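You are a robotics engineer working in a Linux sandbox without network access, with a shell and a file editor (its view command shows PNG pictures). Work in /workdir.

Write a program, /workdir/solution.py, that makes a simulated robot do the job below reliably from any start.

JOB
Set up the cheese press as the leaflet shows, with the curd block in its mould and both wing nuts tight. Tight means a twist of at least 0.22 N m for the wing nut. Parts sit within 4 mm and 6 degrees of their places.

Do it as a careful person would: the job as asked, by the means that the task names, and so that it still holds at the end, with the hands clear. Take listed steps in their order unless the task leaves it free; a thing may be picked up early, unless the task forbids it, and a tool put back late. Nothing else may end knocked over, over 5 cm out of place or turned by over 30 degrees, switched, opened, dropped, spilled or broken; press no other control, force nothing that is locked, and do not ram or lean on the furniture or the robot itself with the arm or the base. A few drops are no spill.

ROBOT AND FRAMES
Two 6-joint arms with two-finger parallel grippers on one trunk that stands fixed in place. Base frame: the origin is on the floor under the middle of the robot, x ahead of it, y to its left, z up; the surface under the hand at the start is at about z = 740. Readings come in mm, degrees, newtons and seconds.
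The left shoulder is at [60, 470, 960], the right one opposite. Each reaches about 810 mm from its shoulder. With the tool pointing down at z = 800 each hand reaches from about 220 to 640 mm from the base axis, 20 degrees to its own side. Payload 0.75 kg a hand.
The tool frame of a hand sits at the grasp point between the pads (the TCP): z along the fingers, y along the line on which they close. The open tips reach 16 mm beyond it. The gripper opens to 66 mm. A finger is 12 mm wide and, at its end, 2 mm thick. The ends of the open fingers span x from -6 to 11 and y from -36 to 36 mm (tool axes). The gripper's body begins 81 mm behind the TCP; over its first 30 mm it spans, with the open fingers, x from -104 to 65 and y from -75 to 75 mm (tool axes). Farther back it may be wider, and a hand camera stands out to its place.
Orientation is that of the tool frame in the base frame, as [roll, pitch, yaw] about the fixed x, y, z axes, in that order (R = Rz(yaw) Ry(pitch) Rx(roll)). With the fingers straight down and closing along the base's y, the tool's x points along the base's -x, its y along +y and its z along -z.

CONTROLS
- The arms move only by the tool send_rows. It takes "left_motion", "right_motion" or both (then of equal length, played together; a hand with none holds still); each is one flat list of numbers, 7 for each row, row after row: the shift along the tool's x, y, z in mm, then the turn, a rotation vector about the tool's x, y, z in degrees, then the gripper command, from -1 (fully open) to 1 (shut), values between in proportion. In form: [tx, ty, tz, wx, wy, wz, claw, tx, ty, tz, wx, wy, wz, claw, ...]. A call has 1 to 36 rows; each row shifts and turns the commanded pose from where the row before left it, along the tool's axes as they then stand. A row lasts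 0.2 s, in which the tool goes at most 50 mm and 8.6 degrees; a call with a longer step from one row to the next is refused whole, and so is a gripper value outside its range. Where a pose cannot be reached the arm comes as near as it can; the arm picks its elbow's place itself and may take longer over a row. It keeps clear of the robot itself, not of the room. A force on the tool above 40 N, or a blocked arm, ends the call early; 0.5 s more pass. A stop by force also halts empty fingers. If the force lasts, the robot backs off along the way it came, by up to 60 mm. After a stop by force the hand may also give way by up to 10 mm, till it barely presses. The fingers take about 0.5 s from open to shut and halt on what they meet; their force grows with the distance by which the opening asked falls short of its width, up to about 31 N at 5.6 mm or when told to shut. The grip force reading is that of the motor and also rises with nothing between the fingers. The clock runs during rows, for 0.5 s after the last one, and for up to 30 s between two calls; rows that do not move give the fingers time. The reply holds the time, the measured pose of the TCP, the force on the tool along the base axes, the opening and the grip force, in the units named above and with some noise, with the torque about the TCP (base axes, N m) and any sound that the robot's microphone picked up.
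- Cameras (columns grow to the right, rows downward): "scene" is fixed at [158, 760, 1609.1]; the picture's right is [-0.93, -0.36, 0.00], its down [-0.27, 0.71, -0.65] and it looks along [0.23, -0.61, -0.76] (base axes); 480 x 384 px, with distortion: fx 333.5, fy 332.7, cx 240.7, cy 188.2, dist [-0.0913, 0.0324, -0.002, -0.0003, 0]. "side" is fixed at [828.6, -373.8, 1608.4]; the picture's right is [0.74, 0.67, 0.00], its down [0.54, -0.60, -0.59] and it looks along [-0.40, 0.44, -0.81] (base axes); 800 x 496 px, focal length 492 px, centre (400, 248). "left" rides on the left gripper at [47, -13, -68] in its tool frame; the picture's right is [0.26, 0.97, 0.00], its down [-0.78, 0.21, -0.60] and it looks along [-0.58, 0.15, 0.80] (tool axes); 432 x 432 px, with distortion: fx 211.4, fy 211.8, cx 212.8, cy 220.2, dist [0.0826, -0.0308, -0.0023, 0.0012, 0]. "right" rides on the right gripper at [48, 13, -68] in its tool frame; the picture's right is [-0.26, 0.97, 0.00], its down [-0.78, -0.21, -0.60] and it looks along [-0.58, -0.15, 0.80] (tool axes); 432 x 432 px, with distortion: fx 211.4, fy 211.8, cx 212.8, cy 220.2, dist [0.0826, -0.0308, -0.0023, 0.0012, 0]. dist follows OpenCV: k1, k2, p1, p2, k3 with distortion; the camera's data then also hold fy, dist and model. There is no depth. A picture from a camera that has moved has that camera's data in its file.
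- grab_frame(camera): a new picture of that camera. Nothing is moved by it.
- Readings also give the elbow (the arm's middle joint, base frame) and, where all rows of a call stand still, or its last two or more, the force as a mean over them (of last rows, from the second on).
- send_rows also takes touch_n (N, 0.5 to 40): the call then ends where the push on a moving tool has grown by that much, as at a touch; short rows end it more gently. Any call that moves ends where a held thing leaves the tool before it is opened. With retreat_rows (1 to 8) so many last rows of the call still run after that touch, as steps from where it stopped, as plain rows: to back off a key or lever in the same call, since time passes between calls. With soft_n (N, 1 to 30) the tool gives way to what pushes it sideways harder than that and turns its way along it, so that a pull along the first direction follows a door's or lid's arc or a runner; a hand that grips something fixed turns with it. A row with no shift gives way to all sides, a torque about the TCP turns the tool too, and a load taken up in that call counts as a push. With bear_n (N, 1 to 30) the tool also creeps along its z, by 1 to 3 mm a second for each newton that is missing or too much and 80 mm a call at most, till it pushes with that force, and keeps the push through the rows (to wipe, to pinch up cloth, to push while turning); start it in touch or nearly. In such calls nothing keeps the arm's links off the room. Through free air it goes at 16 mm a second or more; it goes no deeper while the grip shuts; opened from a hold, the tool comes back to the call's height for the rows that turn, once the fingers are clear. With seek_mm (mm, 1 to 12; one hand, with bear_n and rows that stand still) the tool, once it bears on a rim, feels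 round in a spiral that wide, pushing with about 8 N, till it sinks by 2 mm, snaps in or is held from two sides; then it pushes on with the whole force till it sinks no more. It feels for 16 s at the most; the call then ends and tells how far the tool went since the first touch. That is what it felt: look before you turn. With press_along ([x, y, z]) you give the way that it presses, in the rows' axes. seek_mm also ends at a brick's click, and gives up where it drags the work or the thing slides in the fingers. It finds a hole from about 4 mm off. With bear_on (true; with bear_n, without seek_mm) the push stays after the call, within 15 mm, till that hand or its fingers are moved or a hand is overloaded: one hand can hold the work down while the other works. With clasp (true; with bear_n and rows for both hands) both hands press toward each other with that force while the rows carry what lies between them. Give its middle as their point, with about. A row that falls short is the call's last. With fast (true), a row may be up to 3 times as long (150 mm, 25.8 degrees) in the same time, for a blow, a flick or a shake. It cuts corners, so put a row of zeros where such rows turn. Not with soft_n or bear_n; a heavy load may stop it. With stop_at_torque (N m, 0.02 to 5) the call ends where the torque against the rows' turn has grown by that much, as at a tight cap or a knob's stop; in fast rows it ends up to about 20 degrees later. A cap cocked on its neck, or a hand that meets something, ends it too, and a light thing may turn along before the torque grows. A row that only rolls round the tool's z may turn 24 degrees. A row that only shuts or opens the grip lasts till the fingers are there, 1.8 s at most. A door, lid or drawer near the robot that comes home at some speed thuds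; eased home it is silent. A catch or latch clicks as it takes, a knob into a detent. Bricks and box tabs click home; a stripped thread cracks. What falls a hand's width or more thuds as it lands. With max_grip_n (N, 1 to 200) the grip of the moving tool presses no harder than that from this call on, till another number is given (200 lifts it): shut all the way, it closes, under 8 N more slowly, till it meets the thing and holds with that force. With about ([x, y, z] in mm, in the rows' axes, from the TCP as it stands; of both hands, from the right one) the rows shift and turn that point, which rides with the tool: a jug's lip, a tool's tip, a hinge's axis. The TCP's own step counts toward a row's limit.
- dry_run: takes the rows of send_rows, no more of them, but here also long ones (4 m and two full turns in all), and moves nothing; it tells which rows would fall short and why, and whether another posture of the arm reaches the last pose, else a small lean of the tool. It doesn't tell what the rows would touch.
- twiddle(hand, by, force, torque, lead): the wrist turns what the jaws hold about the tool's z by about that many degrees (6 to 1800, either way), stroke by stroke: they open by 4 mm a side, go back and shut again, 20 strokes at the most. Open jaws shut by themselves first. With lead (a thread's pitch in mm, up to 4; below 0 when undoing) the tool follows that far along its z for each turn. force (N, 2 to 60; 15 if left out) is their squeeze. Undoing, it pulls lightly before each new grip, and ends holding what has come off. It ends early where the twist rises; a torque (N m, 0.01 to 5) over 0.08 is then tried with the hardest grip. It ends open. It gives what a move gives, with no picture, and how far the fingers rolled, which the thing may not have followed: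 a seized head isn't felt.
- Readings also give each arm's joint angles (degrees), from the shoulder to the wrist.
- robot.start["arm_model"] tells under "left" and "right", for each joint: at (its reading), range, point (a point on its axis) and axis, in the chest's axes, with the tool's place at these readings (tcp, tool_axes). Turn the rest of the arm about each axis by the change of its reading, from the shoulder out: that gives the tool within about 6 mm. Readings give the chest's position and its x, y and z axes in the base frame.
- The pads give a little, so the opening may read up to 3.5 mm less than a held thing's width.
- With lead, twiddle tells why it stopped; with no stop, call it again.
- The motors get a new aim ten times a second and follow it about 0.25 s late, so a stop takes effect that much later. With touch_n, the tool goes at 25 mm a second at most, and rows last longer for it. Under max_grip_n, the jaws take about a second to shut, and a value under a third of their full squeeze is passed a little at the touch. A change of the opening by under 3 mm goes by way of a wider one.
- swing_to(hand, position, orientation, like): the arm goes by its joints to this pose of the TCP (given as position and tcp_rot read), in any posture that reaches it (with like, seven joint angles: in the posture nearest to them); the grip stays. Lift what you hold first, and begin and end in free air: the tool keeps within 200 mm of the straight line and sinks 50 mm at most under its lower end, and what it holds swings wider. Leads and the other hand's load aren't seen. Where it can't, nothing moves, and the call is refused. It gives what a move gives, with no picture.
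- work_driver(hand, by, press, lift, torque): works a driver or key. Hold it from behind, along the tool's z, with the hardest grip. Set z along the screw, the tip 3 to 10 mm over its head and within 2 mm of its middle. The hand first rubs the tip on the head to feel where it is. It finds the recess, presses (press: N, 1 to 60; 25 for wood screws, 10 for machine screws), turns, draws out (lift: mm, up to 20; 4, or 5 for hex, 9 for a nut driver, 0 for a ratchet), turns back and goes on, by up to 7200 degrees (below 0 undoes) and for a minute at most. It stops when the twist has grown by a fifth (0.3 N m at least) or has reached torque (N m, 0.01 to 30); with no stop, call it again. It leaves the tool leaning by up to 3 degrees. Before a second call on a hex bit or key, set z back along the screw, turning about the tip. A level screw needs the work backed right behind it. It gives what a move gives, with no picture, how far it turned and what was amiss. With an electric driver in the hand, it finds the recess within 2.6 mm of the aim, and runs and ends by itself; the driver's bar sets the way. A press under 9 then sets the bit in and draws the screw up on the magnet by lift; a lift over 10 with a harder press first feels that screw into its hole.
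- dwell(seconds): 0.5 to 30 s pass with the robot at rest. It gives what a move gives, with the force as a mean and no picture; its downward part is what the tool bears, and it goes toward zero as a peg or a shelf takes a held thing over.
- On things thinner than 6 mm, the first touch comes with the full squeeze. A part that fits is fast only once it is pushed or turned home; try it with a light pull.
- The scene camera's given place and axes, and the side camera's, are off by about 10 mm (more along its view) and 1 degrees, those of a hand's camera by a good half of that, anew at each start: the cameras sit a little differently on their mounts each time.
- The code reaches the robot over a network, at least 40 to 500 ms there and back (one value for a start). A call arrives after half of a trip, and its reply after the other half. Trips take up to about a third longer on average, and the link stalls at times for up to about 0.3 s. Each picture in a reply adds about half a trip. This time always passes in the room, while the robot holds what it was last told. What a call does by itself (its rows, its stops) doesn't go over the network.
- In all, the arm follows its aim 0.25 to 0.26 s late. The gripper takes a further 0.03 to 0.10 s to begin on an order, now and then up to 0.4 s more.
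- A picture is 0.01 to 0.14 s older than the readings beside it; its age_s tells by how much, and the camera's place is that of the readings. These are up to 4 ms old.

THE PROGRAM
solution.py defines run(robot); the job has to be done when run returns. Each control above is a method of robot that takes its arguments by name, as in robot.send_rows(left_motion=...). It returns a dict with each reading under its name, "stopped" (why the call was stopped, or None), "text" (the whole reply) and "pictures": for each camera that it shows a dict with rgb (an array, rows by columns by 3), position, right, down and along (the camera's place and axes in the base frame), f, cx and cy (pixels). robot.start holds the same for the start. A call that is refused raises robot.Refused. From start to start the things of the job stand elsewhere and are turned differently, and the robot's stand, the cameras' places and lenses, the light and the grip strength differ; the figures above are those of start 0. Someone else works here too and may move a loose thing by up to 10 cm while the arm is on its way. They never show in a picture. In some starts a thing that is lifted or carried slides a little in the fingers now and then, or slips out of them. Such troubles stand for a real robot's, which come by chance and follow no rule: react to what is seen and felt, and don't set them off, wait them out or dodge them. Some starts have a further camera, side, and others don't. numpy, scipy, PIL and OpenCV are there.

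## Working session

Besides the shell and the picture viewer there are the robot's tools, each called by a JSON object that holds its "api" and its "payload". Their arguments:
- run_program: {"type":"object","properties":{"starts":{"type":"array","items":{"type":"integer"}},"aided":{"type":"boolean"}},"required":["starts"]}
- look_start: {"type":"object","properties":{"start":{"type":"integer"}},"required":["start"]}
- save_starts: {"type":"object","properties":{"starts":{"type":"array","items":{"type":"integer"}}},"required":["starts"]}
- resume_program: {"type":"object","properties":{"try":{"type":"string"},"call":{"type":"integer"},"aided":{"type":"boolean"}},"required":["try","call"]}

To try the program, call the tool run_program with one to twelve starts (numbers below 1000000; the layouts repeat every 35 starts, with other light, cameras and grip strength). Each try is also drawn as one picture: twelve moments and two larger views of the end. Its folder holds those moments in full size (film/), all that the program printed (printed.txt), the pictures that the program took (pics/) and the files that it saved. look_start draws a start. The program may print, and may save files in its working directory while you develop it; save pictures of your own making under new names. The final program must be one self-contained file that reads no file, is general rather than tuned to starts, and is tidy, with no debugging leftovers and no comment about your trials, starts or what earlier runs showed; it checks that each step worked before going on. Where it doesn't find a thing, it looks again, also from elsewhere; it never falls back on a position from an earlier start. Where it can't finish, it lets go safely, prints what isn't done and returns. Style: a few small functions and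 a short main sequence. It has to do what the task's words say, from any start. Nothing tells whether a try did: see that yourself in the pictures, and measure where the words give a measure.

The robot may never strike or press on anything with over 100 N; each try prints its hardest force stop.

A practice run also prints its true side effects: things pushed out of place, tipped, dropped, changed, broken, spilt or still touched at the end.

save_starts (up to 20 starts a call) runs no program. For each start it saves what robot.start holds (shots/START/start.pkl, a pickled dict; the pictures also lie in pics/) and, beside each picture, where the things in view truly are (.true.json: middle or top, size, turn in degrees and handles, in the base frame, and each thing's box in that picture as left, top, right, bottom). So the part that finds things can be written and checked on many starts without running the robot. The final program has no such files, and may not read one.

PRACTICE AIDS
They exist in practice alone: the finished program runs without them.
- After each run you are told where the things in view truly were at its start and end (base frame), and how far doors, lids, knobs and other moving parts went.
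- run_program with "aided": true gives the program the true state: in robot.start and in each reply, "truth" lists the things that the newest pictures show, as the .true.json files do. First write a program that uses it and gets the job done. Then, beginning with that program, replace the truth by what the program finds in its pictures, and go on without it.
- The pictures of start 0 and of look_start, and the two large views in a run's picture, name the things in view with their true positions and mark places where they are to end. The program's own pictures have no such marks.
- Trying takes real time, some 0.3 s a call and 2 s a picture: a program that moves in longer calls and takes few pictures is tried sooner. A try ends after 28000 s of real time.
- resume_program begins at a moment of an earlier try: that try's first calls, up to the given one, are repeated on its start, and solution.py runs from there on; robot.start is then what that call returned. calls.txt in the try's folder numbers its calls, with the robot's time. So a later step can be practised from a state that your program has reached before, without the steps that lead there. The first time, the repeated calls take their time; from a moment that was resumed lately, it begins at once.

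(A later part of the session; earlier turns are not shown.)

```bash
cd /workdir; cat src/a_geometry.py src/b_shapes.py src/c_view.py
```

```text
"""Sets up the cheese press: grid, mould, curd, press block, cross bar, sleeves and wing nuts."""
import math
from collections import namedtuple
from contextlib import suppress
from functools import lru_cache
from itertools import islice, permutations, product

import cv2
import numpy as np
from numpy.linalg import inv, norm
from scipy.spatial import ConvexHull
from scipy.spatial.transform import Rotation

TABLE = 740.0


# ---------------------------------------------------------------- poses (4 x 4, mm and degrees)

def shift(x=0.0, y=0.0, z=0.0):
    pose = np.eye(4)
    pose[:3, 3] = x, y, z
    return pose


def turn(axis, angle):
    i, j = {"x": (1, 2), "y": (2, 0), "z": (0, 1)}[axis]
    pose = np.eye(4)
    pose[i, i] = pose[j, j] = math.cos(math.radians(angle))
    pose[j, i] = math.sin(math.radians(angle))
    pose[i, j] = -pose[j, i]
    return pose


def frame(position, axes):
    pose = shift(*position)
    pose[:3, :3] = axes
    return pose


def twist(step):
    """The pose given by a shift and a rotation vector."""
    return frame(step[:3], cv2.Rodrigues(np.radians(step[3:]))[0])


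def untwist(pose):
    return np.r_[pose[:3, 3], Rotation.from_matrix(pose[:3, :3]).as_rotvec(degrees=True)]


def apply(pose, points):
    return np.asarray(points) @ pose[:3, :3].T + pose[:3, 3]


def flat(x, y, yaw, z=TABLE):
    return shift(x, y, z) @ turn("z", yaw)


def upright(pose):
    return flat(*pose[:2, 3], heading(pose[:, 0]), pose[2, 3])


def heading(vector):
    return math.degrees(math.atan2(vector[1], vector[0]))


def line(start, end, pace=40.0):
    """Poses from `start` straight to `end`, at most `pace` mm apart."""
    change = untwist(inv(start) @ end)
    count = math.ceil(max(norm(change[:3]) / pace, norm(change[3:]) / 7, 0.01))
    return [start @ twist(change * (i + 1) / count) for i in range(count)]


def downward(lean=0.0):
    """Tool axes for fingers that point down, and by `lean` along x."""
    return turn("y", 180 - lean)


# ---------------------------------------------------------------- shapes

def prism(outline, low, high):
    return np.array([(x, y, z) for x, y in outline for z in (low, high)], float)


def box(length, width, low, high, x=0.0, y=0.0):
    return prism([(x + a * length / 2, y + b * width / 2) for a in (1, -1) for b in (1, -1)], low, high)


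def slab(profile, thickness):
    return np.array([(x, y, z) for x, z in profile for y in (thickness / 2, -thickness / 2)], float)


def ring(diameter, z, x=0.0, y=0.0, sides=16):
    angles = np.arange(sides) * 2 * np.pi / sides
    return np.c_[x + diameter / 2 * np.cos(angles), y + diameter / 2 * np.sin(angles), np.full(sides, z)]


def cylinder(diameter, low, high, x=0.0, sides=16):
    return prism(ring(diameter, 0, x, 0, sides)[:, :2], low, high)


def mirrored(solid, *signs):
    return [np.array(solid, float) * (a, b, 1) for a, b in signs]


class Shape:
    """Convex solids, sampled along their edges and along closed lines drawn on their tops."""

    def __init__(self, solids, lines=(), step=2.0):
        hulls = [ConvexHull(solid) for solid in solids]
        planes = [np.unique(hull.equations.round(6), axis=0) for hull in hulls]
        self.planes = np.array([np.resize(p, (max(map(len, planes)), 4)) for p in planes])
        self.solids = solids
        self.corners = np.vstack(solids)
        self.radius = norm(self.corners, axis=1).max()
        edges = [(a, b, (0, 0, 1), (0, 0, -1)) for line in lines for a, b in zip(line, np.roll(line, 1, 0))]
        for hull in hulls:
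            normals = hull.equations[:, :3]
            edges += [(*hull.points[np.intersect1d(face, hull.simplices[j])], normals[i], normals[j])
                      for i, face in enumerate(hull.simplices) for j in hull.neighbors[i]
                      if j > i and normals[i] @ normals[j] < 0.9999]
        samples = []
        for a, b, left, right in edges:
            count = max(1, round(norm(b - a) / step))
            samples += [(a + (b - a) * (i + 0.5) / count, (b - a) / norm(b - a), left, right) for i in range(count)]
        self.points, self.tangents, self.left, self.right = np.array(samples, float).transpose(1, 0, 2)
        _, sparse = np.unique((self.points / 7).round(), axis=0, return_index=True)
        self.probes = np.r_[self.points[sparse], self.corners]

    def keep(self, chosen):
        self.points, self.tangents, self.left, self.right = (
            values[chosen] for values in (self.points, self.tangents, self.left, self.right))

    def heights(self, points):
        """How far each point lies outside each plane of each solid."""
        return self.planes[..., :3] @ np.transpose(points) + self.planes[..., 3:]

    def distances(self, points):
        return self.heights(points).max(1).min(0)

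    def hides(self, points, eye, margin=-0.15):
        far, near = self.heights(points) - margin, self.heights([eye]) - margin
        crossing = far / np.where(far == near, 1e-9, far - near)
        entered, left = np.where(far > 0, crossing, 0).max(1), np.where(near > 0, crossing, 1).min(1)
        return (~((far > 0) & (near > 0)).any(1) & (entered < left)).any(0)

    def outline(self, eye):
        """Indices of the edge points that show from `eye`."""
        left, right = [((eye - self.points) * side).sum(1) > 0 for side in (self.left, self.right)]
        sharp = (self.left * self.right).sum(1) < 0.8
        index = np.flatnonzero((left ^ right) | (left & right & sharp))
        return index[~self.hides(self.points[index], eye)]


ENDS, SIDES = ((1, 1), (-1, 1)), ((1, 1), (1, -1))
CORNERS = ((1, 1), (1, -1), (-1, 1), (-1, -1))
ROD, ROD_TOP = 88.0, 175.0
GUIDE = ((0, 33.5), (3.7, 33.5), (3.7, 51.8), (0.7, 56.8), (0, 56.8))
WING = ((8.5, 3), (14, 6), (23, 16), (23, 22), (19, 24), (14, 20), (8.5, 12))
SHAPES = {
    "base": Shape([box(247.6, 147.8, 3.6, 32), box(143.7, 103.3, 32, 34.3)]
                  + mirrored(cylinder(7.8, 32, ROD_TOP, ROD), *ENDS)
                  + mirrored(cylinder(14.7, 32, 38.8, ROD, 6), *ENDS)
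                  + mirrored([(x, 34.4 - d, z) for d, z in GUIDE for x in (34, 57)], *CORNERS)
                  + mirrored([(57 - d, y, z) for d, z in GUIDE for y in (15.8, 34.4)], *CORNERS), step=3),
    "grid": Shape([box(104, 58, 0, 12)], [ring(4.8, 12, 13.4 * i, 17.1 * j, 6) for i in range(-3, 4) for j in (-1, 0, 1)]),
    "mould": Shape(mirrored(box(104, 3.3, 0, 50, 0, 27.35), *SIDES) + mirrored(box(3.3, 51.4, 0, 50, 50.35), *ENDS)),
    "curd": Shape([np.r_[box(90, 44, 0, 40), box(92, 44, 1, 39), box(90, 46, 1, 39)]]),
    "block": Shape([box(94, 48, 0, 12.6), box(62.6, 22.1, 12.6, 40)]),
    "bar": Shape([box(220, 36, 0, 18)], [ring(10, 18, ROD), ring(10, 18, -ROD)]),
    "sleeve": Shape([cylinder(22, 0, 20, sides=24)], [ring(9.5, 20)], step=1.5),
    "nut": Shape([cylinder(18, 0, 12)] + mirrored(slab(WING, 4.4), *ENDS), [ring(9, 12)], step=1.5),
    "board": Shape([box(140, 90, 0, 12)], step=3),
    "leaflet": Shape([[(x, y + d, z) for x in (210, -210) for y, z in ((-96, 2), (39, 265)) for d in (0, 2)]], step=8),
}
FINGER = ((-0.8, 0, 14.5), (8.8, 0, 14.5), (-0.8, 2.5, 14.5), (8.8, 2.5, 14.5),
          (-34.6, 9.2, -81), (-34.6, 42, -81), (28.5, 42.4, -81), (20, 9.2, -81))


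def fingers(width):
    return mirrored(np.add(FINGER, (0, width / 2 - 0.5, 0)), *SIDES)



@lru_cache(None)
def hand(width):
    """The fingers at an opening, with the gripper's rail, the wrist, the block on one side and the camera on the other."""
    knuckle = [(x, y + width / 2, -42) for x in (-27, 27) for y in (4, 22)]
    return Shape([np.r_[finger, wide] for finger, wide in zip(fingers(width), mirrored(knuckle, *SIDES))]
                 + [box(58, 150, -105, -76, -4), box(76, 70, -240, -105)]
                 + [slab(((-100, -90), (-108, -118), (-64, -137), (-35, -128), (-35, -110), (-72, -90)), 48),
                    slab(((25, -80), (54, -69), (65, -82), (51, -94), (25, -90)), 50)], step=5)

# ---------------------------------------------------------------- pictures

def camera_pose(picture):
    axes = np.c_[picture["right"], picture["down"], picture["along"]]
    return frame(picture["position"], Rotation.from_matrix(axes).as_matrix())


def sample(image, pixels):
    return cv2.remap(image, pixels.astype(np.float32), None, cv2.INTER_LINEAR, borderMode=cv2.BORDER_REPLICATE)


class View:
    """A hand camera's picture. `pose` is where the camera truly was; `blind` covers the fingers and the rim."""

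    def __init__(self, picture):
        self.rgb = picture["rgb"]
        self.pose = np.eye(4)
        self.focal = np.array([picture["f"], picture.get("fy", picture["f"])])
        self.centre = np.array([picture["cx"], picture["cy"]])
        self.dist = np.array(picture.get("dist", np.zeros(5)), float)
        self.smooth = cv2.GaussianBlur(self.rgb.astype(np.float32), (0, 0), 0.7)
        red, green, blue = (self.smooth / 130).transpose(2, 0, 1)
        self.features = np.dstack([(red + green + blue) * 0.23, (red - green) * 2.5, (red + green - 2 * blue) * 0.75])
        self.blind = np.zeros(red.shape, np.float32)
        self.tints = None

    def rays(self, pixels):
        matrix = np.r_[np.c_[np.diag(self.focal), self.centre], [[0, 0, 1]]]
        ideal = cv2.undistortPoints(np.array(pixels, float).reshape(-1, 1, 2), matrix, self.dist)[:, 0]
        return np.c_[ideal, np.ones(len(ideal))] @ self.pose[:3, :3].T

    def ground(self, pixels, z):
        rays = self.rays(pixels)
        return self.pose[:3, 3] + rays * (z - self.pose[2, 3]) / np.minimum(rays[:, 2:], -0.05)

    def project(self, points):
        local = apply(inv(self.pose), points)
        x, y = [local[..., i] / np.maximum(local[..., 2], 1) for i in (0, 1)]
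        k1, k2, p1, p2, k3 = self.dist
        r = np.minimum(x * x + y * y, 3)
        gain = 1 + r * (k1 + r * (k2 + r * k3))
        return np.stack([x * gain + 2 * p1 * x * y + p2 * (r + 2 * x * x),
                         y * gain + 2 * p2 * x * y + p1 * (r + 2 * y * y)], -1) * self.focal + self.centre

    def cover(self, shape, pose):
        """Marks what the shape hides, and the picture's rim, as blind."""
        rows, columns = self.blind.shape
        grid = np.mgrid[:rows:2, :columns:2][::-1].reshape(2, -1).T + 0.5
        eye = self.pose[:3, 3]
        hidden = shape.hides(apply(inv(pose), eye + 300 * self.rays(grid)), apply(inv(pose), eye), 1.0)
        self.blind = cv2.resize(hidden.reshape(-1, (columns + 1) // 2).astype(np.float32), (columns, rows))
        self.blind[:2] = self.blind[-2:] = self.blind[:, :2] = self.blind[:, -2:] = 1

    def outline(self, shape, pose, others=()):
        """Visible edge points of a shape, their pixels and normals, and the share of the outline that they make up."""
        eye = self.pose[:3, 3]
        index = shape.outline(apply(inv(pose), eye))
        points = apply(pose, shape.points[index])
        pixels = self.project(points)
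        along = self.project(points + 0.1 * shape.tangents[index] @ pose[:3, :3].T) - pixels
        normals = along[:, ::-1] * (1, -1) / (norm(along, axis=1, keepdims=True) + 1e-9)
        seen = sample(self.blind, pixels[None])[0] < 0.1
        for other, place in others:
            seen &= ~other.hides(apply(inv(place), points), apply(inv(place), eye), 0.3)
        return shape.points[index[seen]], pixels[seen], normals[seen], seen.mean()

    def edges(self, pixels, normals, span):
        """Offset and weight of the likeliest edge along each normal."""
        offsets = np.arange(-span - 1, span + 1.01, 0.5)
        line = pixels[:, None] + offsets[:, None] * normals[:, None]
        colours = cv2.remap(self.features, line.astype(np.float32), None, cv2.INTER_CUBIC, borderMode=cv2.BORDER_REPLICATE)
        slope = norm(colours[:, 2:] - colours[:, :-2], axis=2)
        before, here, after, offsets = slope[:, :-2], slope[:, 1:-1], slope[:, 2:], offsets[2:-2]
        peaks = (here >= after) & (here > before) & (sample(self.blind, line)[:, 2:-2] < 0.1)
        score = peaks * np.sqrt(here) * np.exp(-(offsets / span) ** 2)
        best = np.arange(len(score)), score.argmax(1)
        a, b, c = before[best], here[best], after[best]
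        fine = 0.25 * np.clip((a - c) / np.minimum(a - 2 * b + c, -1e-6), -1, 1)
        return offsets[best[1]] + fine, np.clip(b / 0.12, 0, 1) ** 2 * peaks[best]

    def fit(self, shape, pose, spread, others=(), prior=None, spans=(6, 4, 3, 2, 2)):
        """Pulls a pose onto the picture's edges, within `spread` (mm and degrees, own axes) of the prior."""
        prior = pose if prior is None else prior
        stiffness = np.diag(np.array(spread, float) ** -2)
        for span in spans:
            points, pixels, normals, share = self.outline(shape, pose, others)
            if len(points) < 12:
                return Sighting(pose, 0.0, 0.0, stiffness * 0)
            offsets, weights = self.edges(pixels, normals, span)
            goals = pixels + offsets[:, None] * normals
            nudged = np.array([points] + [apply(twist(step), points) for step in np.eye(6) * 0.01])
            for _ in range(3):
                errors = ((goals - self.project(apply(pose, nudged))) * normals).sum(2)
                slopes = (errors[0] - errors[1:]) * 100
                weighted = slopes * weights / (1 + (4 * errors[0] / span) ** 2) / (span / 2) ** 2
                information = weighted @ slopes.T
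                pull = weighted @ errors[0] - stiffness @ untwist(inv(prior) @ pose)
                pose = pose @ twist(np.linalg.solve(information + stiffness, pull))
        return Sighting(pose, np.mean(weights * (abs(errors[0]) < 1)), share, information)

    def mask(self, kind):
        """Where the picture has the colours of this kind of part, judged against the table's colour."""
        if self.tints is None:
            red, green, blue = np.log(self.smooth + 8).transpose(2, 0, 1)
            tints = np.array([red - green, green - blue, green])
            table = (abs(tints[0] - 0.07) < 0.1) & (abs(tints[1] - 0.45) < 0.2) & (self.blind == 0)
            self.tints = tints - np.median(tints[:, table | ~table.any()], axis=1)[:, None, None]
        hits = np.any([colour(*self.tints) for colour in COLOURS[kind]], axis=0)
        return (hits & (self.blind == 0)).astype(np.uint8)

    def silhouette(self, shape, pose):
        image = np.zeros(self.blind.shape, np.uint8)
        for solid in shape.solids:
            pixels = np.clip(self.project(apply(pose, solid)), -2000, 2000)
            cv2.fillConvexPoly(image, cv2.convexHull((pixels * 4).round().astype(np.int32)), 1, shift=2)
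        return image

    def agreement(self, kind, pose, others=()):
        """The share of the part's silhouette that has its colour, less the share just around it."""
        clear, mask = self.blind == 0, self.mask(kind)
        inside = self.silhouette(SHAPES[kind], pose)
        around = cv2.dilate(inside, np.ones((9, 9))) > cv2.dilate(inside, np.ones((3, 3)))
        for other, place in others:
            clear &= (self.silhouette(other, place) == 0) | (inside & mask > 0)
        inside = cv2.erode(inside, np.ones((2, 2))) > 0
        return mask[inside & clear].sum() / ((inside & clear).sum() + 1) - mask[around & clear].sum() / ((around & clear).sum() + 1)

    def guesses(self, kind, z, taken, count):
        """Level poses at which the part best fills a patch of its colour, away from the `taken` pixels."""
        shape, mask = SHAPES[kind], self.mask(kind)
        grain = max(shape.radius / 20, 1.5)
        scale = self.focal[0] / (self.pose[2, 3] - z)
        pitch = max(round(grain * scale * 0.8), 2)
        patches = np.zeros_like(mask)
        for contour in cv2.findContours(mask & ~taken, cv2.RETR_EXTERNAL, cv2.CHAIN_APPROX_SIMPLE)[0]:
            if 0.03 < cv2.contourArea(contour) / (shape.radius * scale) ** 2 < (12 if shape.radius < 40 else np.inf):
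                cv2.fillConvexPoly(patches, cv2.convexHull(contour), 1)
        seeds = np.argwhere(patches[::pitch, ::pitch])[:, ::-1] * pitch
        usable = np.flatnonzero(shape.points[:, 2] < (32.1 if kind == "base" else np.inf))
        usable = usable[abs(shape.points[usable, :2]).max(1) > (73 if kind == "base" else 0)]
        index = usable[np.linspace(0, len(usable) - 1, 60).astype(int)]
        spots = self.ground(np.r_[seeds, [self.centre]], z + shape.points[index, 2].mean())[:-1] * (1, 1, 0) + (0, 0, z)
        spots = spots[(spots[:, 0] > 200) & (spots[:, 0] < 860) & (abs(spots[:, 1]) < 650)][:20000]
        if not len(spots):
            return []
        outward = shape.left[index] + shape.right[index]
        outward *= grain / (norm(outward, axis=1, keepdims=True) + 1e-9)
        probes = np.r_[shape.points[index] - 0.5 * outward, shape.points[index] + 1.5 * outward]
        signs = cv2.GaussianBlur((2.0 * mask - 1).astype(np.float32) * (1 - self.blind), (0, 0), pitch * 0.5)
        yaws = {"sleeve": [0], "leaflet": range(-120, -59, 4)}.get(kind, range(0, 180, 9))
        scores = np.array([sample(signs, self.project(spots[:, None] + apply(turn("z", yaw), probes)))
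                           @ np.repeat([1 / 60, -0.6 / 60], 60) for yaw in yaws])
        poses = []
        while len(poses) < count and scores.max() > 0.2:
            i, j = np.unravel_index(scores.argmax(), scores.shape)
            poses.append(shift(*spots[j]) @ turn("z", yaws[i]))
            scores[:, norm(spots - spots[j], axis=1) < max(shape.radius / 3, 18)] = 0
        return poses


def red(a, b, light):
    return a > 0.35


def blue(a, b, light):
    return (a < -0.17) & (b < -0.48)


def brass(a, b, light):
    return (b + 1.5 * a > 0.3) & (b > 0.08)


def wood(a, b, light):
    return (a - 0.15 * b > 0.07) & (a < 0.35) & (abs(b) < 0.22)


def white(a, b, light):
    return (b < -0.17) & (abs(a + 0.05) < 0.12) & (light > -0.55)


def grey(a, b, light):
    return (b < -0.24) & (abs(a + 0.08) < 0.12) & (light < -0.35)


COLOURS = {"leaflet": [white], "base": [wood, white], "bar": [red], "board": [wood], "mould": [white],
           "curd": [white], "grid": [blue], "block": [wood], "nut": [brass], "sleeve": [grey]}
Sighting = namedtuple("Sighting", "pose quality share information")


def find_mount(picture, nominal, width):
    """The camera's true pose in the tool frame, from where the open fingers show."""
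    view, tips = View(picture), Shape(fingers(width), step=1.5)
    view.pose, eye = nominal, nominal[:3, 3]
    points, pixels, normals, _ = view.outline(tips, np.eye(4))
    outward = [~tips.hides(eye + 300 * view.rays(pixels + side * normals), eye, 0) for side in (2, -2)]
    rim = (outward[0] ^ outward[1]) & (points[:, 2] > -24)
    points, normals = points[rim], (normals * np.where(outward[0], 2, -2)[:, None])[rim]
    moves = np.mgrid[-14:15, -14:15, -18:19:2].reshape(3, -1).T @ nominal[:3, :3].T
    light = cv2.GaussianBlur(np.log(view.smooth.max(2) + 20), (0, 0), 2)
    pixels = view.project(points + moves[:, None])
    move = moves[(sample(light, pixels + normals) - sample(light, pixels - normals)).mean(1).argmax()]
    tips.keep(np.isin(tips.points, points).all(1))
    return inv(view.fit(tips, shift(*move), (5, 5, 5, 0.1, 0.1, 0.1)).pose) @ nominal
```

```bash
cd /workdir; cat src/d_arm.py src/e_scene.py
```

```text
# ---------------------------------------------------------------- the arms

OPEN, CRUISE = 66.0, 990.0
FRICTION = np.array([0.15, 0.68, 0.4, 0.12, 0.15, 0.16])
LOWEST, HIGHEST = np.array([[-120, -150, 9, -150, 11, -172], [120, -8, 150, 150, 122, 172]])


class Mishap(Exception):
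    """Something went otherwise than planned. The step is tried again after a fresh look."""


class Stuck(Exception):
    """The job cannot go on."""


class Arm:
    """`joints` are as read and `offset` makes them true. The motors' `aim` leads them by `sag` and by friction."""

    def __init__(self, robot, side):
        self.robot, self.side, self.sign = robot, side, 1 if side == "left" else -1
        model = robot.start["arm_model"][side]
        chest = frame(robot.start["chest position"], np.transpose(robot.start["chest axes"]))
        points = apply(chest, [model["point"][1], model["point"][3], model["point"][5], model["tcp"]])
        self.shoulder, self.links = points[0], norm(np.diff(points, axis=0), axis=1)
        self.offset, self.sag, self.way = np.zeros((3, 6))
        self.opening, self.least_width = OPEN, -math.inf
        self.read(robot.start)
        self.aim = self.goal = self.joints
        picture = robot.start["pictures"][side]
        self.nominal = inv(self.pose) @ camera_pose(picture)
        self.mount = find_mount(picture, self.nominal, self.width)

    def forward(self, q):
        upper, fore, last = self.links
        return (shift(*self.shoulder) @ turn("z", q[0]) @ turn("y", q[1]) @ shift(upper) @ turn("y", q[2]) @ shift(fore)
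                @ turn("x", q[3]) @ turn("y", q[4]) @ turn("x", q[5]) @ shift(last) @ turn("y", 90))

    def inverse(self, pose):
        upper, fore, last = self.links
        x, y, z = pose[:3, 3] - last * pose[:3, 2] - self.shoulder
        span = math.hypot(x, y, z)
        bend = math.acos(min((span ** 2 - upper ** 2 - fore ** 2) / (2 * upper * fore), 1))
        pitch = -math.asin(z / span) - math.atan2(fore * math.sin(bend), upper + fore * math.cos(bend))
        arm = np.degrees([math.atan2(y, x), pitch, bend])
        m = (turn("z", arm[0]) @ turn("y", arm[1] + arm[2])).T @ pose @ turn("y", -90)
        return np.r_[arm, np.degrees([math.atan2(m[1, 0], -m[2, 0]), math.acos(m[0, 0]), math.atan2(m[0, 1], m[0, 2])])]

    def true_pose(self, joints):
        return self.forward(joints + self.offset)

    @property
    def pose(self):
        return self.true_pose(self.joints)

    @property
    def lag(self):
        return norm((self.true_pose(self.goal) - self.pose)[:3, 3])

    def solve(self, pose):
        return self.inverse(pose) - self.offset

    def slack(self, pose):
        """Degrees between the joints at this pose and the nearest limit; below zero if it is out of reach."""
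        joints = self.solve(pose)
        return min((joints - LOWEST).min(), (HIGHEST - joints).min())

    def bearing(self, spot):
        return heading(spot[:2] - self.shoulder[:2])

    def read(self, reply):
        self.reply, self.width = reply, reply[self.side + "_grip_width"]
        axes = Rotation.from_euler("xyz", reply[self.side + "_tcp_rot"], degrees=True).as_matrix()
        self.joints = self.inverse(frame(reply[self.side + "_position"], axes))

    def steps(self, aim, count):
        poses = [self.forward(q) for q in np.linspace(self.aim, aim, count + 1)]
        return np.array([untwist(inv(a) @ b) for a, b in zip(poses, poses[1:])])

    def send(self, aims, pace=7.8, **options):
        """Plays the joint aims as rows. False if the robot stopped early."""
        rows = []
        for aim in aims:
            steps = self.steps(aim, 6)
            count = math.ceil(6 * max(norm(steps[:, :3], axis=1).max() / 44, norm(steps[:, 3:], axis=1).max() / pace, 0.01))
            rows += [[*step, 1 - 2 * self.opening / OPEN] for step in self.steps(aim, count).round(6).tolist()]
            self.aim = aim
        for i in range(0, len(rows), 36):
            self.read(self.robot.send_rows(**{self.side + "_motion": sum(rows[i:i + 36], [])}, **options))
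            if self.reply["stopped"]:
                self.aim, self.goal, self.way = self.joints, self.joints, np.zeros(6)
            if self.width < self.least_width:
                self.least_width = -math.inf
                raise Mishap("the part has left the fingers")
            if self.reply["stopped"]:
                return False
        return True

    def steer(self, goals, free=True, **options):
        """Goes through joint goals, leading each joint against its friction. In free air it learns the sag."""
        aims = []
        for goal in goals:
            self.way = np.where(abs(goal - self.goal) > 0.02, np.sign(goal - self.goal), self.way)
            self.goal = goal
            aims.append(goal + self.sag + FRICTION * self.way)
        arrived = self.send(aims, **options)
        if free:
            self.sag = np.clip(self.sag + 0.4 * np.clip(self.goal - self.joints, -1, 1), -2.5, 2.5)
            if not arrived or self.lag > 18:
                raise Mishap("the arm was held up")
        return arrived

    def follow(self, poses, free=True, **options):
        return self.steer(map(self.solve, poses), free, **options)

    def move(self, pose, pace=40.0, free=True, **options):
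        return self.follow(line(self.pose, pose, pace), free, **options)

    def settle(self, pose, tolerance=0.5):
        """Comes down to the pose, then trims the waist and the wrist until the tool is plumb with it."""
        if self.pose[2, 3] > pose[2, 3] + 14:
            self.move(shift(z=10) @ pose, 10)
        self.sink(pose)
        self.trim(pose, tolerance)

    def trim(self, pose, tolerance):
        sag = self.sag.copy()
        for _ in range(7):
            error = (pose - self.pose)[:2, 3]
            if norm(error) < tolerance:
                return
            slopes = [(self.true_pose(self.joints + step) - self.pose)[:2, 3] for step in np.eye(6)[[0, 4]]]
            self.sag[[0, 4]] += np.clip(np.linalg.solve(np.transpose(slopes), error), -0.3, 0.3)
            self.steer([self.goal], free=False)
        if norm(error) > 2:
            self.sag = sag

    def roll(self, angle, **options):
        """Turns the last joint alone, and returns the angle that it made."""
        before, step = self.joints[5], np.eye(6)[5] * angle
        self.goal = self.goal + step
        self.send([self.aim + step], **options)
        return self.joints[5] - before

    def ease(self):
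        """Stops pressing on whatever the tool has met."""
        if self.lag > 2.5:
            self.move(shift(z=0.3) @ self.pose, free=False)

    def sink(self, pose):
        """Goes straight down to the pose or until something bears the tool. Returns the height that is left."""
        height = self.pose[2, 3] - pose[2, 3]
        while 1 < (left := self.pose[2, 3] - pose[2, 3]) < height + 7:
            steps = height - np.linspace(0, min(0.7 * left + 0.3, 6), 4)[1:]
            height = steps[-1]
            if not self.follow([shift(z=z) @ pose for z in steps], free=False):
                break
        return self.pose[2, 3] - pose[2, 3]

    def lift(self, height, pace=20.0):
        self.move(self.above(self.pose, self.pose[2, 3] + height), pace)

    def above(self, pose, height=CRUISE):
        """The pose raised to a height, and drawn in as far as the reach asks for."""
        pose = shift(z=max(height - pose[2, 3], 0)) @ pose
        inward = shift(*apply(turn("z", self.bearing(pose[:2, 3])), (-4, 0, 0)))
        while (joints := self.solve(pose))[2] < LOWEST[2] + 1 or (joints > HIGHEST - 1)[[1, 4]].any():
            pose = inward @ pose
        return pose

    def travel(self, pose):
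        """Up, across at cruising height, and down."""
        up, over = self.above(self.pose), self.above(pose)
        return self.follow(line(self.pose, up) + [over] + line(over, pose))

    def park(self):
        self.travel(flat(260, 480 * self.sign, 0, 1020) @ downward())

    def grip(self, opening, **options):
        self.opening = opening
        self.send([self.aim], **options)

    def look(self):
        picture = self.robot.grab_frame(camera=self.side)["pictures"][self.side]
        view = View(picture)
        view.pose = self.mount
        view.cover(Shape(fingers(self.width), step=50), np.eye(4))
        self.joints = self.inverse(camera_pose(picture) @ inv(self.nominal))
        view.arm, view.joints, view.pose = self, self.joints, self.pose @ self.mount
        return view

# ---------------------------------------------------------------- finding the parts

LEVEL, ROUGH, TILTED = (10, 10, 1.5, 0.7, 0.7, 6), (15, 15, 15, 4, 4, 6), (10, 10, 8, 10, 10, 6)


class Part:
    def __init__(self, kind, pose):
        self.kind, self.shape, self.pose = kind, SHAPES[kind], pose
        self.seat = self.hold = None
        self.sightings, self.doubtful = [], False

    @property
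    def spot(self):
        return self.pose[:2, 3]


def solids(parts, but=None):
    return [(part.shape, part.pose) for part in parts if part is not but]


def gap(shape, pose, others):
    """The least distance from a shape to the others; below zero where they overlap."""
    least = 99.0
    for other, place in others:
        if norm(pose[:3, 3] - place[:3, 3]) < shape.radius + other.radius + 50:
            relative = inv(place) @ pose
            least = min(least, other.distances(apply(relative, shape.probes)).min(),
                        shape.distances(apply(inv(relative), other.probes)).min())
    return least


def sight(view, kind, pose, spread, others, prior=None):
    """Fits a part in a view, and scores the fit by its edges and colour."""
    shape = SHAPES[kind]
    spans = (8, 6, 4, 3, 2, 2) if shape.radius > 40 else (4, 3, 2, 2)
    found = view.fit(shape, pose, spread, others, prior, spans)
    return found._replace(quality=found.quality * view.agreement(kind, found.pose, others))


def find(views, kind, known, count=1, spread=LEVEL):
    """The `count` best supported parts of a kind that lie on the table, clear of the known ones."""
    others, seen = solids(known), []
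    spread = np.maximum(spread, TILTED) if kind == "curd" else spread
    for view in views:
        taken = np.zeros(view.blind.shape, np.uint8)
        for part in known:
            taken |= cv2.dilate(view.silhouette(part.shape, part.pose), np.ones((3, 3)))
        in_front = [(part.shape, part.pose) for part in known if part.kind in ("base", "mould", "curd")]
        for guess in view.guesses(kind, TABLE + 6 * (kind == "curd"), taken, count + 2):
            found = sight(view, kind, guess, spread, in_front)
            if found.quality > 0.27 and found.share > 0.2 and (taken & view.mask(kind) == 0).any():
                seen.append((view, found))
    parts = []
    while seen and len(parts) < count:
        weights = np.array([(s.quality - 0.15) * s.share for _, s in seen])
        spots = np.array([s.pose[:2, 3] for _, s in seen])
        distances = norm(spots[:, None] - spots, axis=2)
        near = distances < 12 + 3 * spread[2] * (kind != "curd") + SHAPES[kind].radius / 15
        best = (near @ weights + weights).argmax()
        part = Part(kind, seen[best][1].pose)
        closest = {seen[i][0]: seen[i][1] for i in np.argsort(weights) if near[best, i]}
        if gap(part.shape, part.pose, others + solids(parts)) > -10 and not behind_leaflet(part, known):
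            part.sightings = [(view, inv(view.pose) @ s.pose, s.information) for view, s in closest.items() if s.share > 0.4 or kind == "leaflet"]
            part.support = near[best] @ weights
            parts.append(part)
        seen = [s for s, distance in zip(seen, distances[best]) if distance > 15]
    return parts


def behind_leaflet(part, known):
    places = [apply(inv(other.pose), part.pose[:3, 3]) for other in known if other.kind == "leaflet"]
    return any(abs(x) < 230 and y > -96 for x, y, _ in places)


def calibrate(arms, parts):
    """Finds the joint offsets with which all sightings of each part agree and the parts lie flat on the table."""
    size = 6 * (len(arms) + len(parts))
    for tolerance in (60, 20, 8, 4, 3, 3):
        matrix, pull = np.zeros((size, size)), np.zeros(size)
        matrix[:12, :12], pull[:12] = np.eye(12) / 9, -np.concatenate([arm.offset for arm in arms]) / 9
        for i, part in enumerate(parts):
            own = np.arange(6) + 6 * (len(arms) + i)
            level = flat(*part.spot, heading(part.pose[:, 0]))
            stiffness = np.array((99, 99, 10, 15, 15, 99) if part.kind in ("curd", "leaflet") else (99, 99, 0.4, 0.2, 0.2, 99)) ** -2.0
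            matrix[own, own] += stiffness
            pull[own] -= stiffness * untwist(inv(level) @ part.pose)
            for view, local, information in part.sightings:
                arm = view.arm
                poses = [arm.true_pose(view.joints + nudge) @ arm.mount @ local for nudge in np.eye(7, 6, -1) * 0.01]
                half_turn = turn("z", 0 if poses[0][:3, 0] @ part.pose[:3, 0] > 0 else 180)
                errors = np.array([untwist(inv(pose) @ part.pose @ half_turn) for pose in poses])
                slopes = np.zeros((6, size))
                slopes[:, np.arange(6) + 6 * arms.index(arm)] = (errors[1:] - errors[0]).T * 100
                slopes[:, own] = np.kron(np.eye(2), half_turn[:3, :3])
                weight = inv(2 * inv(information + 1e-4 * np.eye(6)) + np.diag(np.repeat((0.7, 0.25), 3) ** 2))
                weight /= 1 + errors[0] @ weight @ errors[0] / tolerance ** 2
                matrix += slopes.T @ weight @ slopes
                pull -= slopes.T @ weight @ errors[0]
        steps = np.linalg.solve(matrix, pull).reshape(-1, 6)
        for arm, step in zip(arms, steps):
            arm.offset += step
        for part, step in zip(parts, steps[len(arms):]):
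            part.pose = part.pose @ twist(step)
```

```bash
cd /workdir; cat src/f_plan.py dev/x_common.py dev/vw.py dev/dv.py
```

```text
# ---------------------------------------------------------------- planning

STATION = flat(337, -47, 128)
PLATFORM = Shape([box(60, 1300, 0, 92, 145)], step=40), shift(z=TABLE)
BACK, PULL = shift(z=-50), 75
LEANS = (-40, -30, -20, -10, 0, 10, 15, 20, 30, 40, 45, 50)
Fit = namedtuple("Fit", "width height offset seat entry drop", defaults=[0])
FITS = {"grid": Fit(58, 11, 28, 35, 57, 10), "mould": Fit(58, 36, 28, 47, 57), "curd": Fit(46, 36, 20, 47, 97, 26),
        "block": Fit(22, 29, 14, 87, 97), "bar": Fit(36, 11, 0, 127, ROD_TOP),
        "sleeve": Fit(22, 12, 0, 145, ROD_TOP), "nut": Fit(18, 11, 0, 165, ROD_TOP, 9)}
Carry = namedtuple("Carry", "cost arm source approach hold width opening goal", defaults=[None] * 7)
Tow = namedtuple("Tow", "cost arm tools track")


def symmetries(kind):
    return [turn("z", yaw) for yaw in range(0, 360, 30 if kind == "sleeve" else 180)]


@lru_cache(None)
def holds(kind):
    """Ways to hold a part, the plainest first: the cost, the width, and in the part's frame the tool before and after it shuts.

    Meeting a part askew lends the arm more reach. The pads straighten a tall part; a nut can also be had by its wings."""
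    fit, ways = FITS[kind], []
    grips = [(0, fit.width, np.eye(4), np.eye(4))]
    grips += [(5, fit.width, turn("x", angle), np.eye(4)) for angle in (10, -10) if fit.height > 20]
    if kind == "nut":
        grips += [(4, fit.width, *[turn("z", angle)] * 2) for angle in (25, -25)] + [(6, 46, *[shift(z=7) @ turn("z", 90)] * 2)]
        grips += [(7, 4.4, shift(-18, 0, 6) @ turn("z", angle), shift(-18, 0, 6)) for angle in (0, 30, -30)]
    for offset, lean, (cost, width, before, after) in product({*np.linspace(-fit.offset, fit.offset, 9)}, LEANS, grips):
        place, tool = shift(offset, 0, fit.height), downward(lean) @ shift(-3, 0, -8)
        ways.append((cost + (lean / 25) ** 2 + (offset / 25) ** 2, width, place @ before @ tool, place @ after @ tool))
    return sorted(ways, key=lambda way: way[0])


def strain(arm, tools, opening, others):
    """The cost of having the hand at these poses: it grows near joint limits and obstacles, and is infinite beyond them."""
    slack = min(map(arm.slack, tools))
    if slack < 1.5 or apply(tools[0], hand(opening).corners)[:, 2].min() < TABLE - 2:
        return math.inf
    room = min(gap(hand(opening), tool, others + [PLATFORM]) for tool in tools)
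    return math.inf if room < 2.5 else max(10 - slack, 0) ** 2 / 25 + max(12 - room, 0) ** 2 / 25


def pickups(arms, part, others):
    """The ways in which a hand can take the part, roughly the best first."""
    for (cost, width, approach, hold), yaw, arm in product(holds(part.kind), symmetries(part.kind), arms):
        tool = part.pose @ yaw @ approach
        if arm.slack(tool) > 1.5:
            extra, opening = min((strain(arm, [tool, tool @ BACK], opening, others) + penalty, opening)
                                 for opening, penalty in {min(width + 12, OPEN): 1, min(width + 26, OPEN): 0}.items())
            if extra < math.inf and gap(hand(opening), tool, [(part.shape, part.pose)]) > 1:
                yield Carry(cost + extra, arm, part.pose @ yaw, approach, hold, width, opening)


def seat_on(base, kind, side):
    """Where a part belongs: in the middle of the base, or on the rod to the robot's left (side 1) or right (-1)."""
    return base @ shift((kind in ("sleeve", "nut")) * side * ROD * np.sign(base[1, 0]), 0, FITS[kind].seat)


def seating(arm, kind, hold, seat, others):
    """The cost of setting a part on its seat in this hold, and the way round in which it is least."""
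    fit, options = FITS[kind], [(math.inf, None)]
    if kind != "nut" or hold[2, 2] < -0.999:
        for goal in [seat @ yaw for yaw in symmetries("sleeve" if kind == "nut" else kind)]:
            tools = [shift(z=z) @ goal @ hold for z in (max(fit.drop, 5), fit.entry - fit.seat + 40)]
            cost = abs(arm.solve(tools[0])[5] + 130 * (kind == "nut")) / 150
            if cost < min(option[0] for option in options):
                options.append((cost + strain(arm, tools, loosened(kind), others), goal))
    return min(options, key=lambda option: option[0])


def plan_seating(arms, part, seat, others):
    """The best way to carry a part straight to its seat, or None."""
    best = Carry(math.inf)
    for pickup in pickups(arms, part, others):
        if pickup.cost > best.cost + 2:
            break
        cost, goal = seating(pickup.arm, part.kind, pickup.hold, seat, others)
        if pickup.cost + cost < best.cost and pickup.width == FITS[part.kind].width:
            best = pickup._replace(cost=pickup.cost + cost, goal=goal)
    return best if best.arm else None


def plan_taker(arms, part, base, side):
    """The arm that had best seat a part, and its hold."""
    seat, ways = seat_on(base, part.kind, side), []
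    for arm, (cost, *_, hold) in product(arms, holds(part.kind)):
        cost += norm(arm.shoulder[:2] - part.spot) / 25
        if cost < min((way.cost for way in ways), default=math.inf):
            ways.append(Carry(cost + seating(arm, part.kind, hold, seat, [(SHAPES["base"], base)])[0], arm, hold=hold))
    return min(ways, key=lambda way: way.cost)


def loosened(kind):
    return min(FITS[kind].width + 10, OPEN)


def plan_shift(arms, part, taker, others, taboo):
    """The best way to take a part to a free place that suits its taker, or None."""
    ways = sorted(islice(pickups(arms, part, others), 16), key=lambda way: way.cost)[:8]
    return plan_landing(ways, part, taker, others, taboo) if ways else None


def plan_landing(ways, part, taker, others, taboo):
    goals, shoulder = [], taker.arm.shoulder[:2]
    for x, y, yaw in product(range(240, 601, 30), range(-520, 581, 30), (0, 45, -45, 90)):
        goal = flat(x, y, heading((x, y) - shoulder) + yaw)
        goals.append((max(abs(norm((x, y) - shoulder) - 400) - 80, 0) / 25 + norm((x, y) - part.spot) / 150 + abs(yaw) / 90, goal))
    best = Carry(math.inf)
    for price, goal in sorted(goals, key=lambda pair: pair[0]):
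        if price + ways[0].cost > best.cost:
            break
        places = [goal @ yaw for yaw in symmetries(part.kind)]
        options = [(way, place) for way in ways for place in places if way.arm.slack(place @ way.hold) > 5]
        if not options or (room := gap(part.shape, goal, others + taboo + [PLATFORM])) < 20:
            continue
        price += max(50 - room, 0) / 10 + min(strain(taker.arm, [max((place @ taker.hold for place in places), key=taker.arm.slack)], 50, others), 15)
        for way, place in options:
            cost = price + way.cost + abs(way.arm.solve(place @ way.hold)[5]) / 200
            if cost < best.cost:
                cost += strain(way.arm, [shift(z=z) @ place @ way.hold for z in (0, 50)], way.opening, others)
                best = min(best, way._replace(cost=cost, goal=place), key=lambda way: way.cost)
    return best if best.arm else None


def plan_pull(arms, part, others):
    """The arm, and the poses between which its shut fingertips draw a far part nearer, from behind it or else from on top."""
    pulls = []
    for arm, along, beyond, lean in product(arms, (0, 0.4, -0.4, 0.8, -0.8), (22, 10, -8), range(20, 51, 5)):
        spot = apply(part.pose, (along * part.shape.corners[:, 0].max(), 0, 0))[:2]
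        ray = flat(*spot, arm.bearing(spot))
        edge = (part.shape.distances(apply(inv(part.pose) @ ray, np.outer(range(130), (1, 0, 0)) + (0, 0, 6))) < 0).sum()
        start, end = [ray @ shift(edge + beyond - PULL * k, 0, 3) @ downward(lean - 12 * k) @ shift(-9, 0, -15) for k in (0, 1)]
        if arm.slack(start) > 1.5:
            drawn = shift(*-PULL * ray[:3, 0]) @ part.pose
            cost = strain(arm, [start, shift(z=60) @ start, end], 0, others) + 3 * abs(along) + lean / 15 + 3 * (beyond < 0) - beyond / 15
            pulls.append((cost + max(5 - gap(part.shape, drawn, others), 0) / 3, arm, start, end))
    return min((pull for pull in pulls if pull[0] < math.inf), key=lambda pull: pull[0], default=None)


def rods(pose):
    return apply(pose, [(ROD, 0, 0), (-ROD, 0, 0)])[:, :2]


def plan_tow(arms, front, rear, goal, swing):
    """Pulls the rod at `front` to the goal, straight or swinging round the other rod, which trails behind."""
    a, b = complex(*front - rear), complex(*goal - rear)
    spots = [rear + (z.real, z.imag) for z in (a * (b / a) ** k if swing else a + (b - a) * k for k in np.linspace(0, 1, 13))]
    track = []
    for spot in spots:
        rear = spot + (rear - spot) * 2 * ROD / norm(rear - spot)
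        track.append(flat(*(spot + rear) / 2, heading(spot - rear)))
    for lean, arm in product((25, 30, 35, 40, 45), arms):
        tools = [flat(*spot, arm.bearing(spot), TABLE + 110) @ downward(lean) @ shift(-3) for spot in spots]
        if min(min(arm.slack(tool), arm.slack(shift(z=85) @ tool)) for tool in tools) > 8:
            return Tow(lean / 10 + norm(goal - front) / 100, arm, tools, track)
    return Tow(50, None, None, track)


def plan_tows(arms, base, others):
    """The one or two pulls that bring the base to the station with the least in their way."""
    plans = []
    for (front, rear), (near, far) in product(permutations(rods(base.pose)), permutations(rods(STATION))):
        tows = [plan_tow(arms, front, rear, near, norm(rear - far) < 30)]
        held, trailed = rods(tows[0].track[-1])
        if norm(trailed - far) > 12:
            tows.append(plan_tow(arms, trailed, held, far, True))
        track = [(base.shape, pose) for tow in tows for pose in tow.track[2::2]]
        blocking = [part for part in others if gap(part.shape, part.pose, track) < 18]
        cost = sum(tow.cost for tow in tows) + sum(3 if part.kind in FITS else 30 for part in blocking)
        cost += 30 * (min(apply(pose, base.shape.corners)[:, 0].min() for _, pose in track) < 185)
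        if tows[0].arm and norm(front - near) > 8:
            plans.append((cost, tows[0], track, [part for part in blocking if part.kind in FITS]))
    if not plans:
        raise Stuck("the base is out of reach")
    return min(plans, key=lambda plan: plan[0])[1:]

# ---- dev helpers
import pickle,os,time,functools,traceback
np.set_printoptions(suppress=True,linewidth=200,precision=1)
def desc(T): return '(%.0f,%.0f,%.0f|%.0f t%.0f)'%(*T[:3,3],heading(T[:,0]),np.degrees(np.arccos(min(1,abs(T[2,2])))))
def vec(v): return '['+' '.join('%.1f'%x for x in v)+']'
_log=open('trace.txt','w',buffering=1); _d=[0]; _calls=[0]; _pics=[]
def log(*a): print('%4d'%_calls[0],' '*_d[0],*a,file=_log)
def fmt(x):
    if isinstance(x,Part): return x.kind+desc(x.pose)
    if isinstance(x,Arm): return x.side[0].upper()
    if isinstance(x,Carry): return f'{x.arm.side[0].upper()}{np.degrees(np.arccos(min(1,-x.hold[2,2]))):.0f} c{x.cost:.1f} ->'+desc(x.goal)
    if isinstance(x,Tow): return f'{x.arm.side[0].upper()} c{x.cost:.1f} ->'+desc(x.track[-1])
    if isinstance(x,np.ndarray): return desc(x) if x.shape==(4,4) else vec(x)
    if isinstance(x,(View,list,tuple,dict)): return ''
    return getattr(x,'__name__',None) or str(x)
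def traced(cls,name,quiet=False):
    f=getattr(cls,name)
    @functools.wraps(f)
    def g(self,*a,**k):
        if name=='persist': save(self,'state_%d.pkl'%_calls[0])
        log(name,*[fmt(x) for x in a if not quiet]); _d[0]+=1
        try: r=f(self,*a,**k)
        except Exception as e:
            if not hasattr(e,'seen'): e.seen=1; log('!!',type(e).__name__,str(e)[:150],'' if isinstance(e,(Mishap,Stuck)) else traceback.format_exc())
            raise
        finally: _d[0]-=1
        if r is False: log(name,'FAILED')
        if name=='relocate': log(' at',fmt(a[0]))
        if name=='survey': log(*[fmt(p) for p in self.parts],*[vec(a.offset) for a in self.arms])
        return r
    setattr(cls,name,g)
for n in ('persist','survey','relocate','pick','tow','draw_near','withdraw','stand_up'):
    if hasattr(Bench,n): traced(Bench,n)
for n in ('put_down','insert','start_thread','regrip'): traced(Bench,n,True)
def _wrap(cls,name,after):
    f=getattr(cls,name)
    def g(self,*a,**k):
        r=f(self,*a,**k); after(self,r,*a,**k); return r
    setattr(cls,name,g)
def _read(self,r,reply):
    if reply is not self.robot.start: _calls[0]+=1
    if reply['stopped']: log('STOP',self.side,reply['stopped'][:110])
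_wrap(Arm,'read',_read)
def _look(self,v): _calls[0]+=1; v.n=_calls[0]; v.items=[]; _pics.append(v)
_wrap(Arm,'look',_look)
def spy(name,label):
    f=getattr(Bench,name)
    def g(self,view,part,*a,**k):
        p=part.pose; q=[]; global sight; s0=sight
        def s1(*a,**k): r=s0(*a,**k); q.append((a[1],r)); return r
        sight=s1
        try: r=f(self,view,part,*a,**k)
        finally:
            sight=s0; b=max((s for k,s in q if k==part.kind),key=lambda s:s.quality)
            if name=='is_seated': p=self.base.pose@a[0]
            log(label,part.kind,vec(untwist(inv(p)@b.pose)),'q%.2f sh%.2f'%(b.quality,b.share)); view.items.append((part.kind,b.pose))
        if r is False: log('MISS')
        return r
    setattr(Bench,name,g)
spy('refit','see'); spy('is_seated','CHECK'); spy('sight_nut','NUT')
_inspect=Bench.inspect
def inspect(self,arm,part):
    h=part.hold; q=[]; f0=View.fit
    def f1(*a,**k): r=f0(*a,**k); q.append(r); return r
    View.fit=f1
    try: return _inspect(self,arm,part)
    finally:
        View.fit=f0; log('held',vec(untwist(h@inv(part.hold))),'w',arm.width,'q%.2f'%max([s.quality for s in q if s.pose is part.pose]+[0])); _pics[-1].items.append((part.kind,part.pose))
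Bench.inspect=inspect
def F(a): return vec(a.reply[a.side+'_wrist_force'])
def _trim(self,r,pose,tolerance):
    if tolerance<.55 or norm((self.pose-pose)[:2,3])>tolerance: log('trimmed',vec(self.pose[:3,3]-pose[:3,3]))
_wrap(Arm,'trim',_trim)
_wrap(Arm,'sink',lambda self,r,pose: log('sunk',vec(self.pose[:3,3]-pose[:3,3]),'F',F(self)))
_wrap(Bench,'stroke',lambda self,r,a,nut,*b,**k: log('roll %.0f'%nut.turned,'j6 %.1f'%a.joints[5],vec(a.pose[:3,3]),'F',F(a),'M',a.reply[a.side+'_wrist_torque'][2],'lag %.2f'%(a.aim-a.joints)[5],'w',a.width))
def dump():
    pickle.dump([dict(n=v.n,rgb=v.rgb,f=v.focal[0],fy=v.focal[1],cx=v.centre[0],cy=v.centre[1],dist=v.dist,pose=v.pose,blind=v.blind>.1,items=v.items,side=v.arm.side,joints=v.joints) for v in _pics if hasattr(v,'rgb')],open('views.pkl','wb'))
def save(b,name):
    pickle.dump(([{k:v for k,v in vars(a).items() if k not in('robot','reply')} for a in b.arms],[{k:(b.arms.index(v) if k=='arm' else v) for k,v in vars(p).items() if k not in('shape','sightings')} for p in b.parts],b.arms.index(b.busy)),open(name,'wb'))
def restore(robot,name):
    A,P,i=pickle.load(open(name,'rb')); b=Bench.__new__(Bench); b.robot=robot; b.arms=[]; b.parts=[]
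    for d in A: a=Arm.__new__(Arm); vars(a).update(d); a.robot=robot; a.read(robot.start); b.arms.append(a)
    for d in P:
        q=Part(d['kind'],d['pose']); vars(q).update(d); b.parts.append(q)
        if 'arm' in d: q.arm=b.arms[d['arm']]
    b.busy=b.arms[i]; return b
_run=run
def run(robot):
    try: _run(robot)
    finally: log('cpu %.0f'%time.process_time()); dump()
# vw.py RUN n1 n2 ... : overlays of the traced pictures -> view/a.png
import sys; sys.path.insert(0,'dev')
from dv import *
args=[a for a in sys.argv[2:] if a[0]!='-']; opt=[a for a in sys.argv[2:] if a[0]=='-']
V=pickle.load(open(glob.glob(f'runs/{sys.argv[1]}*/views.pkl')[0],'rb')); ims=[]
for d in V:
    if str(d['n']) in args:
        v=View(d); v.pose=d['pose']; v.blind=d['blind'].astype(np.float32)
        ims.append(draw(v,[(SHAPES[k],p,(0,255,0) if i==0 else (255,0,255)) for i,(k,p) in enumerate(d['items']) if '-n' not in opt],zoom='-z' in opt,label=str(d['n']),blind=False))
mosaic(ims,min(len(ims),4 if len(ims)!=6 else 3))
import pickle,glob,sys,time,json
import numpy as np
np.set_printoptions(suppress=True,linewidth=200,precision=2)
def load(*names,g=None):
    for n in names: exec(compile(open(f'/workdir/src/{n}.py').read(),n,'exec'),g)
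load('a_geometry','b_shapes','c_view',g=globals())
def mosaic(ims,n,f='/workdir/view/a.png'):
    ims=list(ims)
    while len(ims)%n: ims.append(ims[0]*0)
    cv2.imwrite(f,np.vstack([np.hstack(ims[i:i+n]) for i in range(0,len(ims),n)]))
def draw(v,items,size=432,zoom=False,label='',blind=True):
    P=[(v.outline(s,T)[1],c) for s,T,c in items]; c=np.array([215.5,215.5]); r=216
    if zoom and sum(len(p) for p,_ in P):
        uv=np.vstack([p for p,_ in P]); c=(uv.min(0)+uv.max(0))/2; r=np.ptp(uv,axis=0).max()/2+10
    s=size/2/r; M=np.array([[-s,0,size/2+s*c[0]],[0,-s,size/2+s*c[1]]])
    im=v.rgb[...,::-1].copy()
    if blind: im[...,2]=np.clip(im[...,2]+40*v.blind,0,255)
    im=cv2.warpAffine(im,M,(size,size),flags=cv2.INTER_CUBIC if s>=1 else cv2.INTER_AREA)
    for p,col in P:
        for u in p: cv2.circle(im,tuple(((M@np.r_[u,1])*8).round().astype(int).tolist()),5,col,-1,cv2.LINE_AA,3)
    cv2.putText(im,label,(3,size-6),0,.45,(0,0,255),1,cv2.LINE_AA)
    return im
def toolpose(r,h): return frame(r[h+'_position'],Rotation.from_euler('xyz',r[h+'_tcp_rot'],degrees=True).as_matrix())
def truth(s):
    T=[]
    for f in glob.glob(f'/workdir/shots/{s%35}/pics/*.true.json'):
        for t in json.load(open(f))['things']:
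            if not any(u['name']==t['name'] and u['centre']==t['centre'] for u in T): T.append(t)
    K={'press base':'base','drain grid':'grid','cheese mould':'mould','curd block':'curd','press block':'block','cross bar':'bar','spacer sleeve':'sleeve','wing nut':'nut','curd board':'board','leaflet':'leaflet'}
    return [(K[t['name']],t) for t in T]
```

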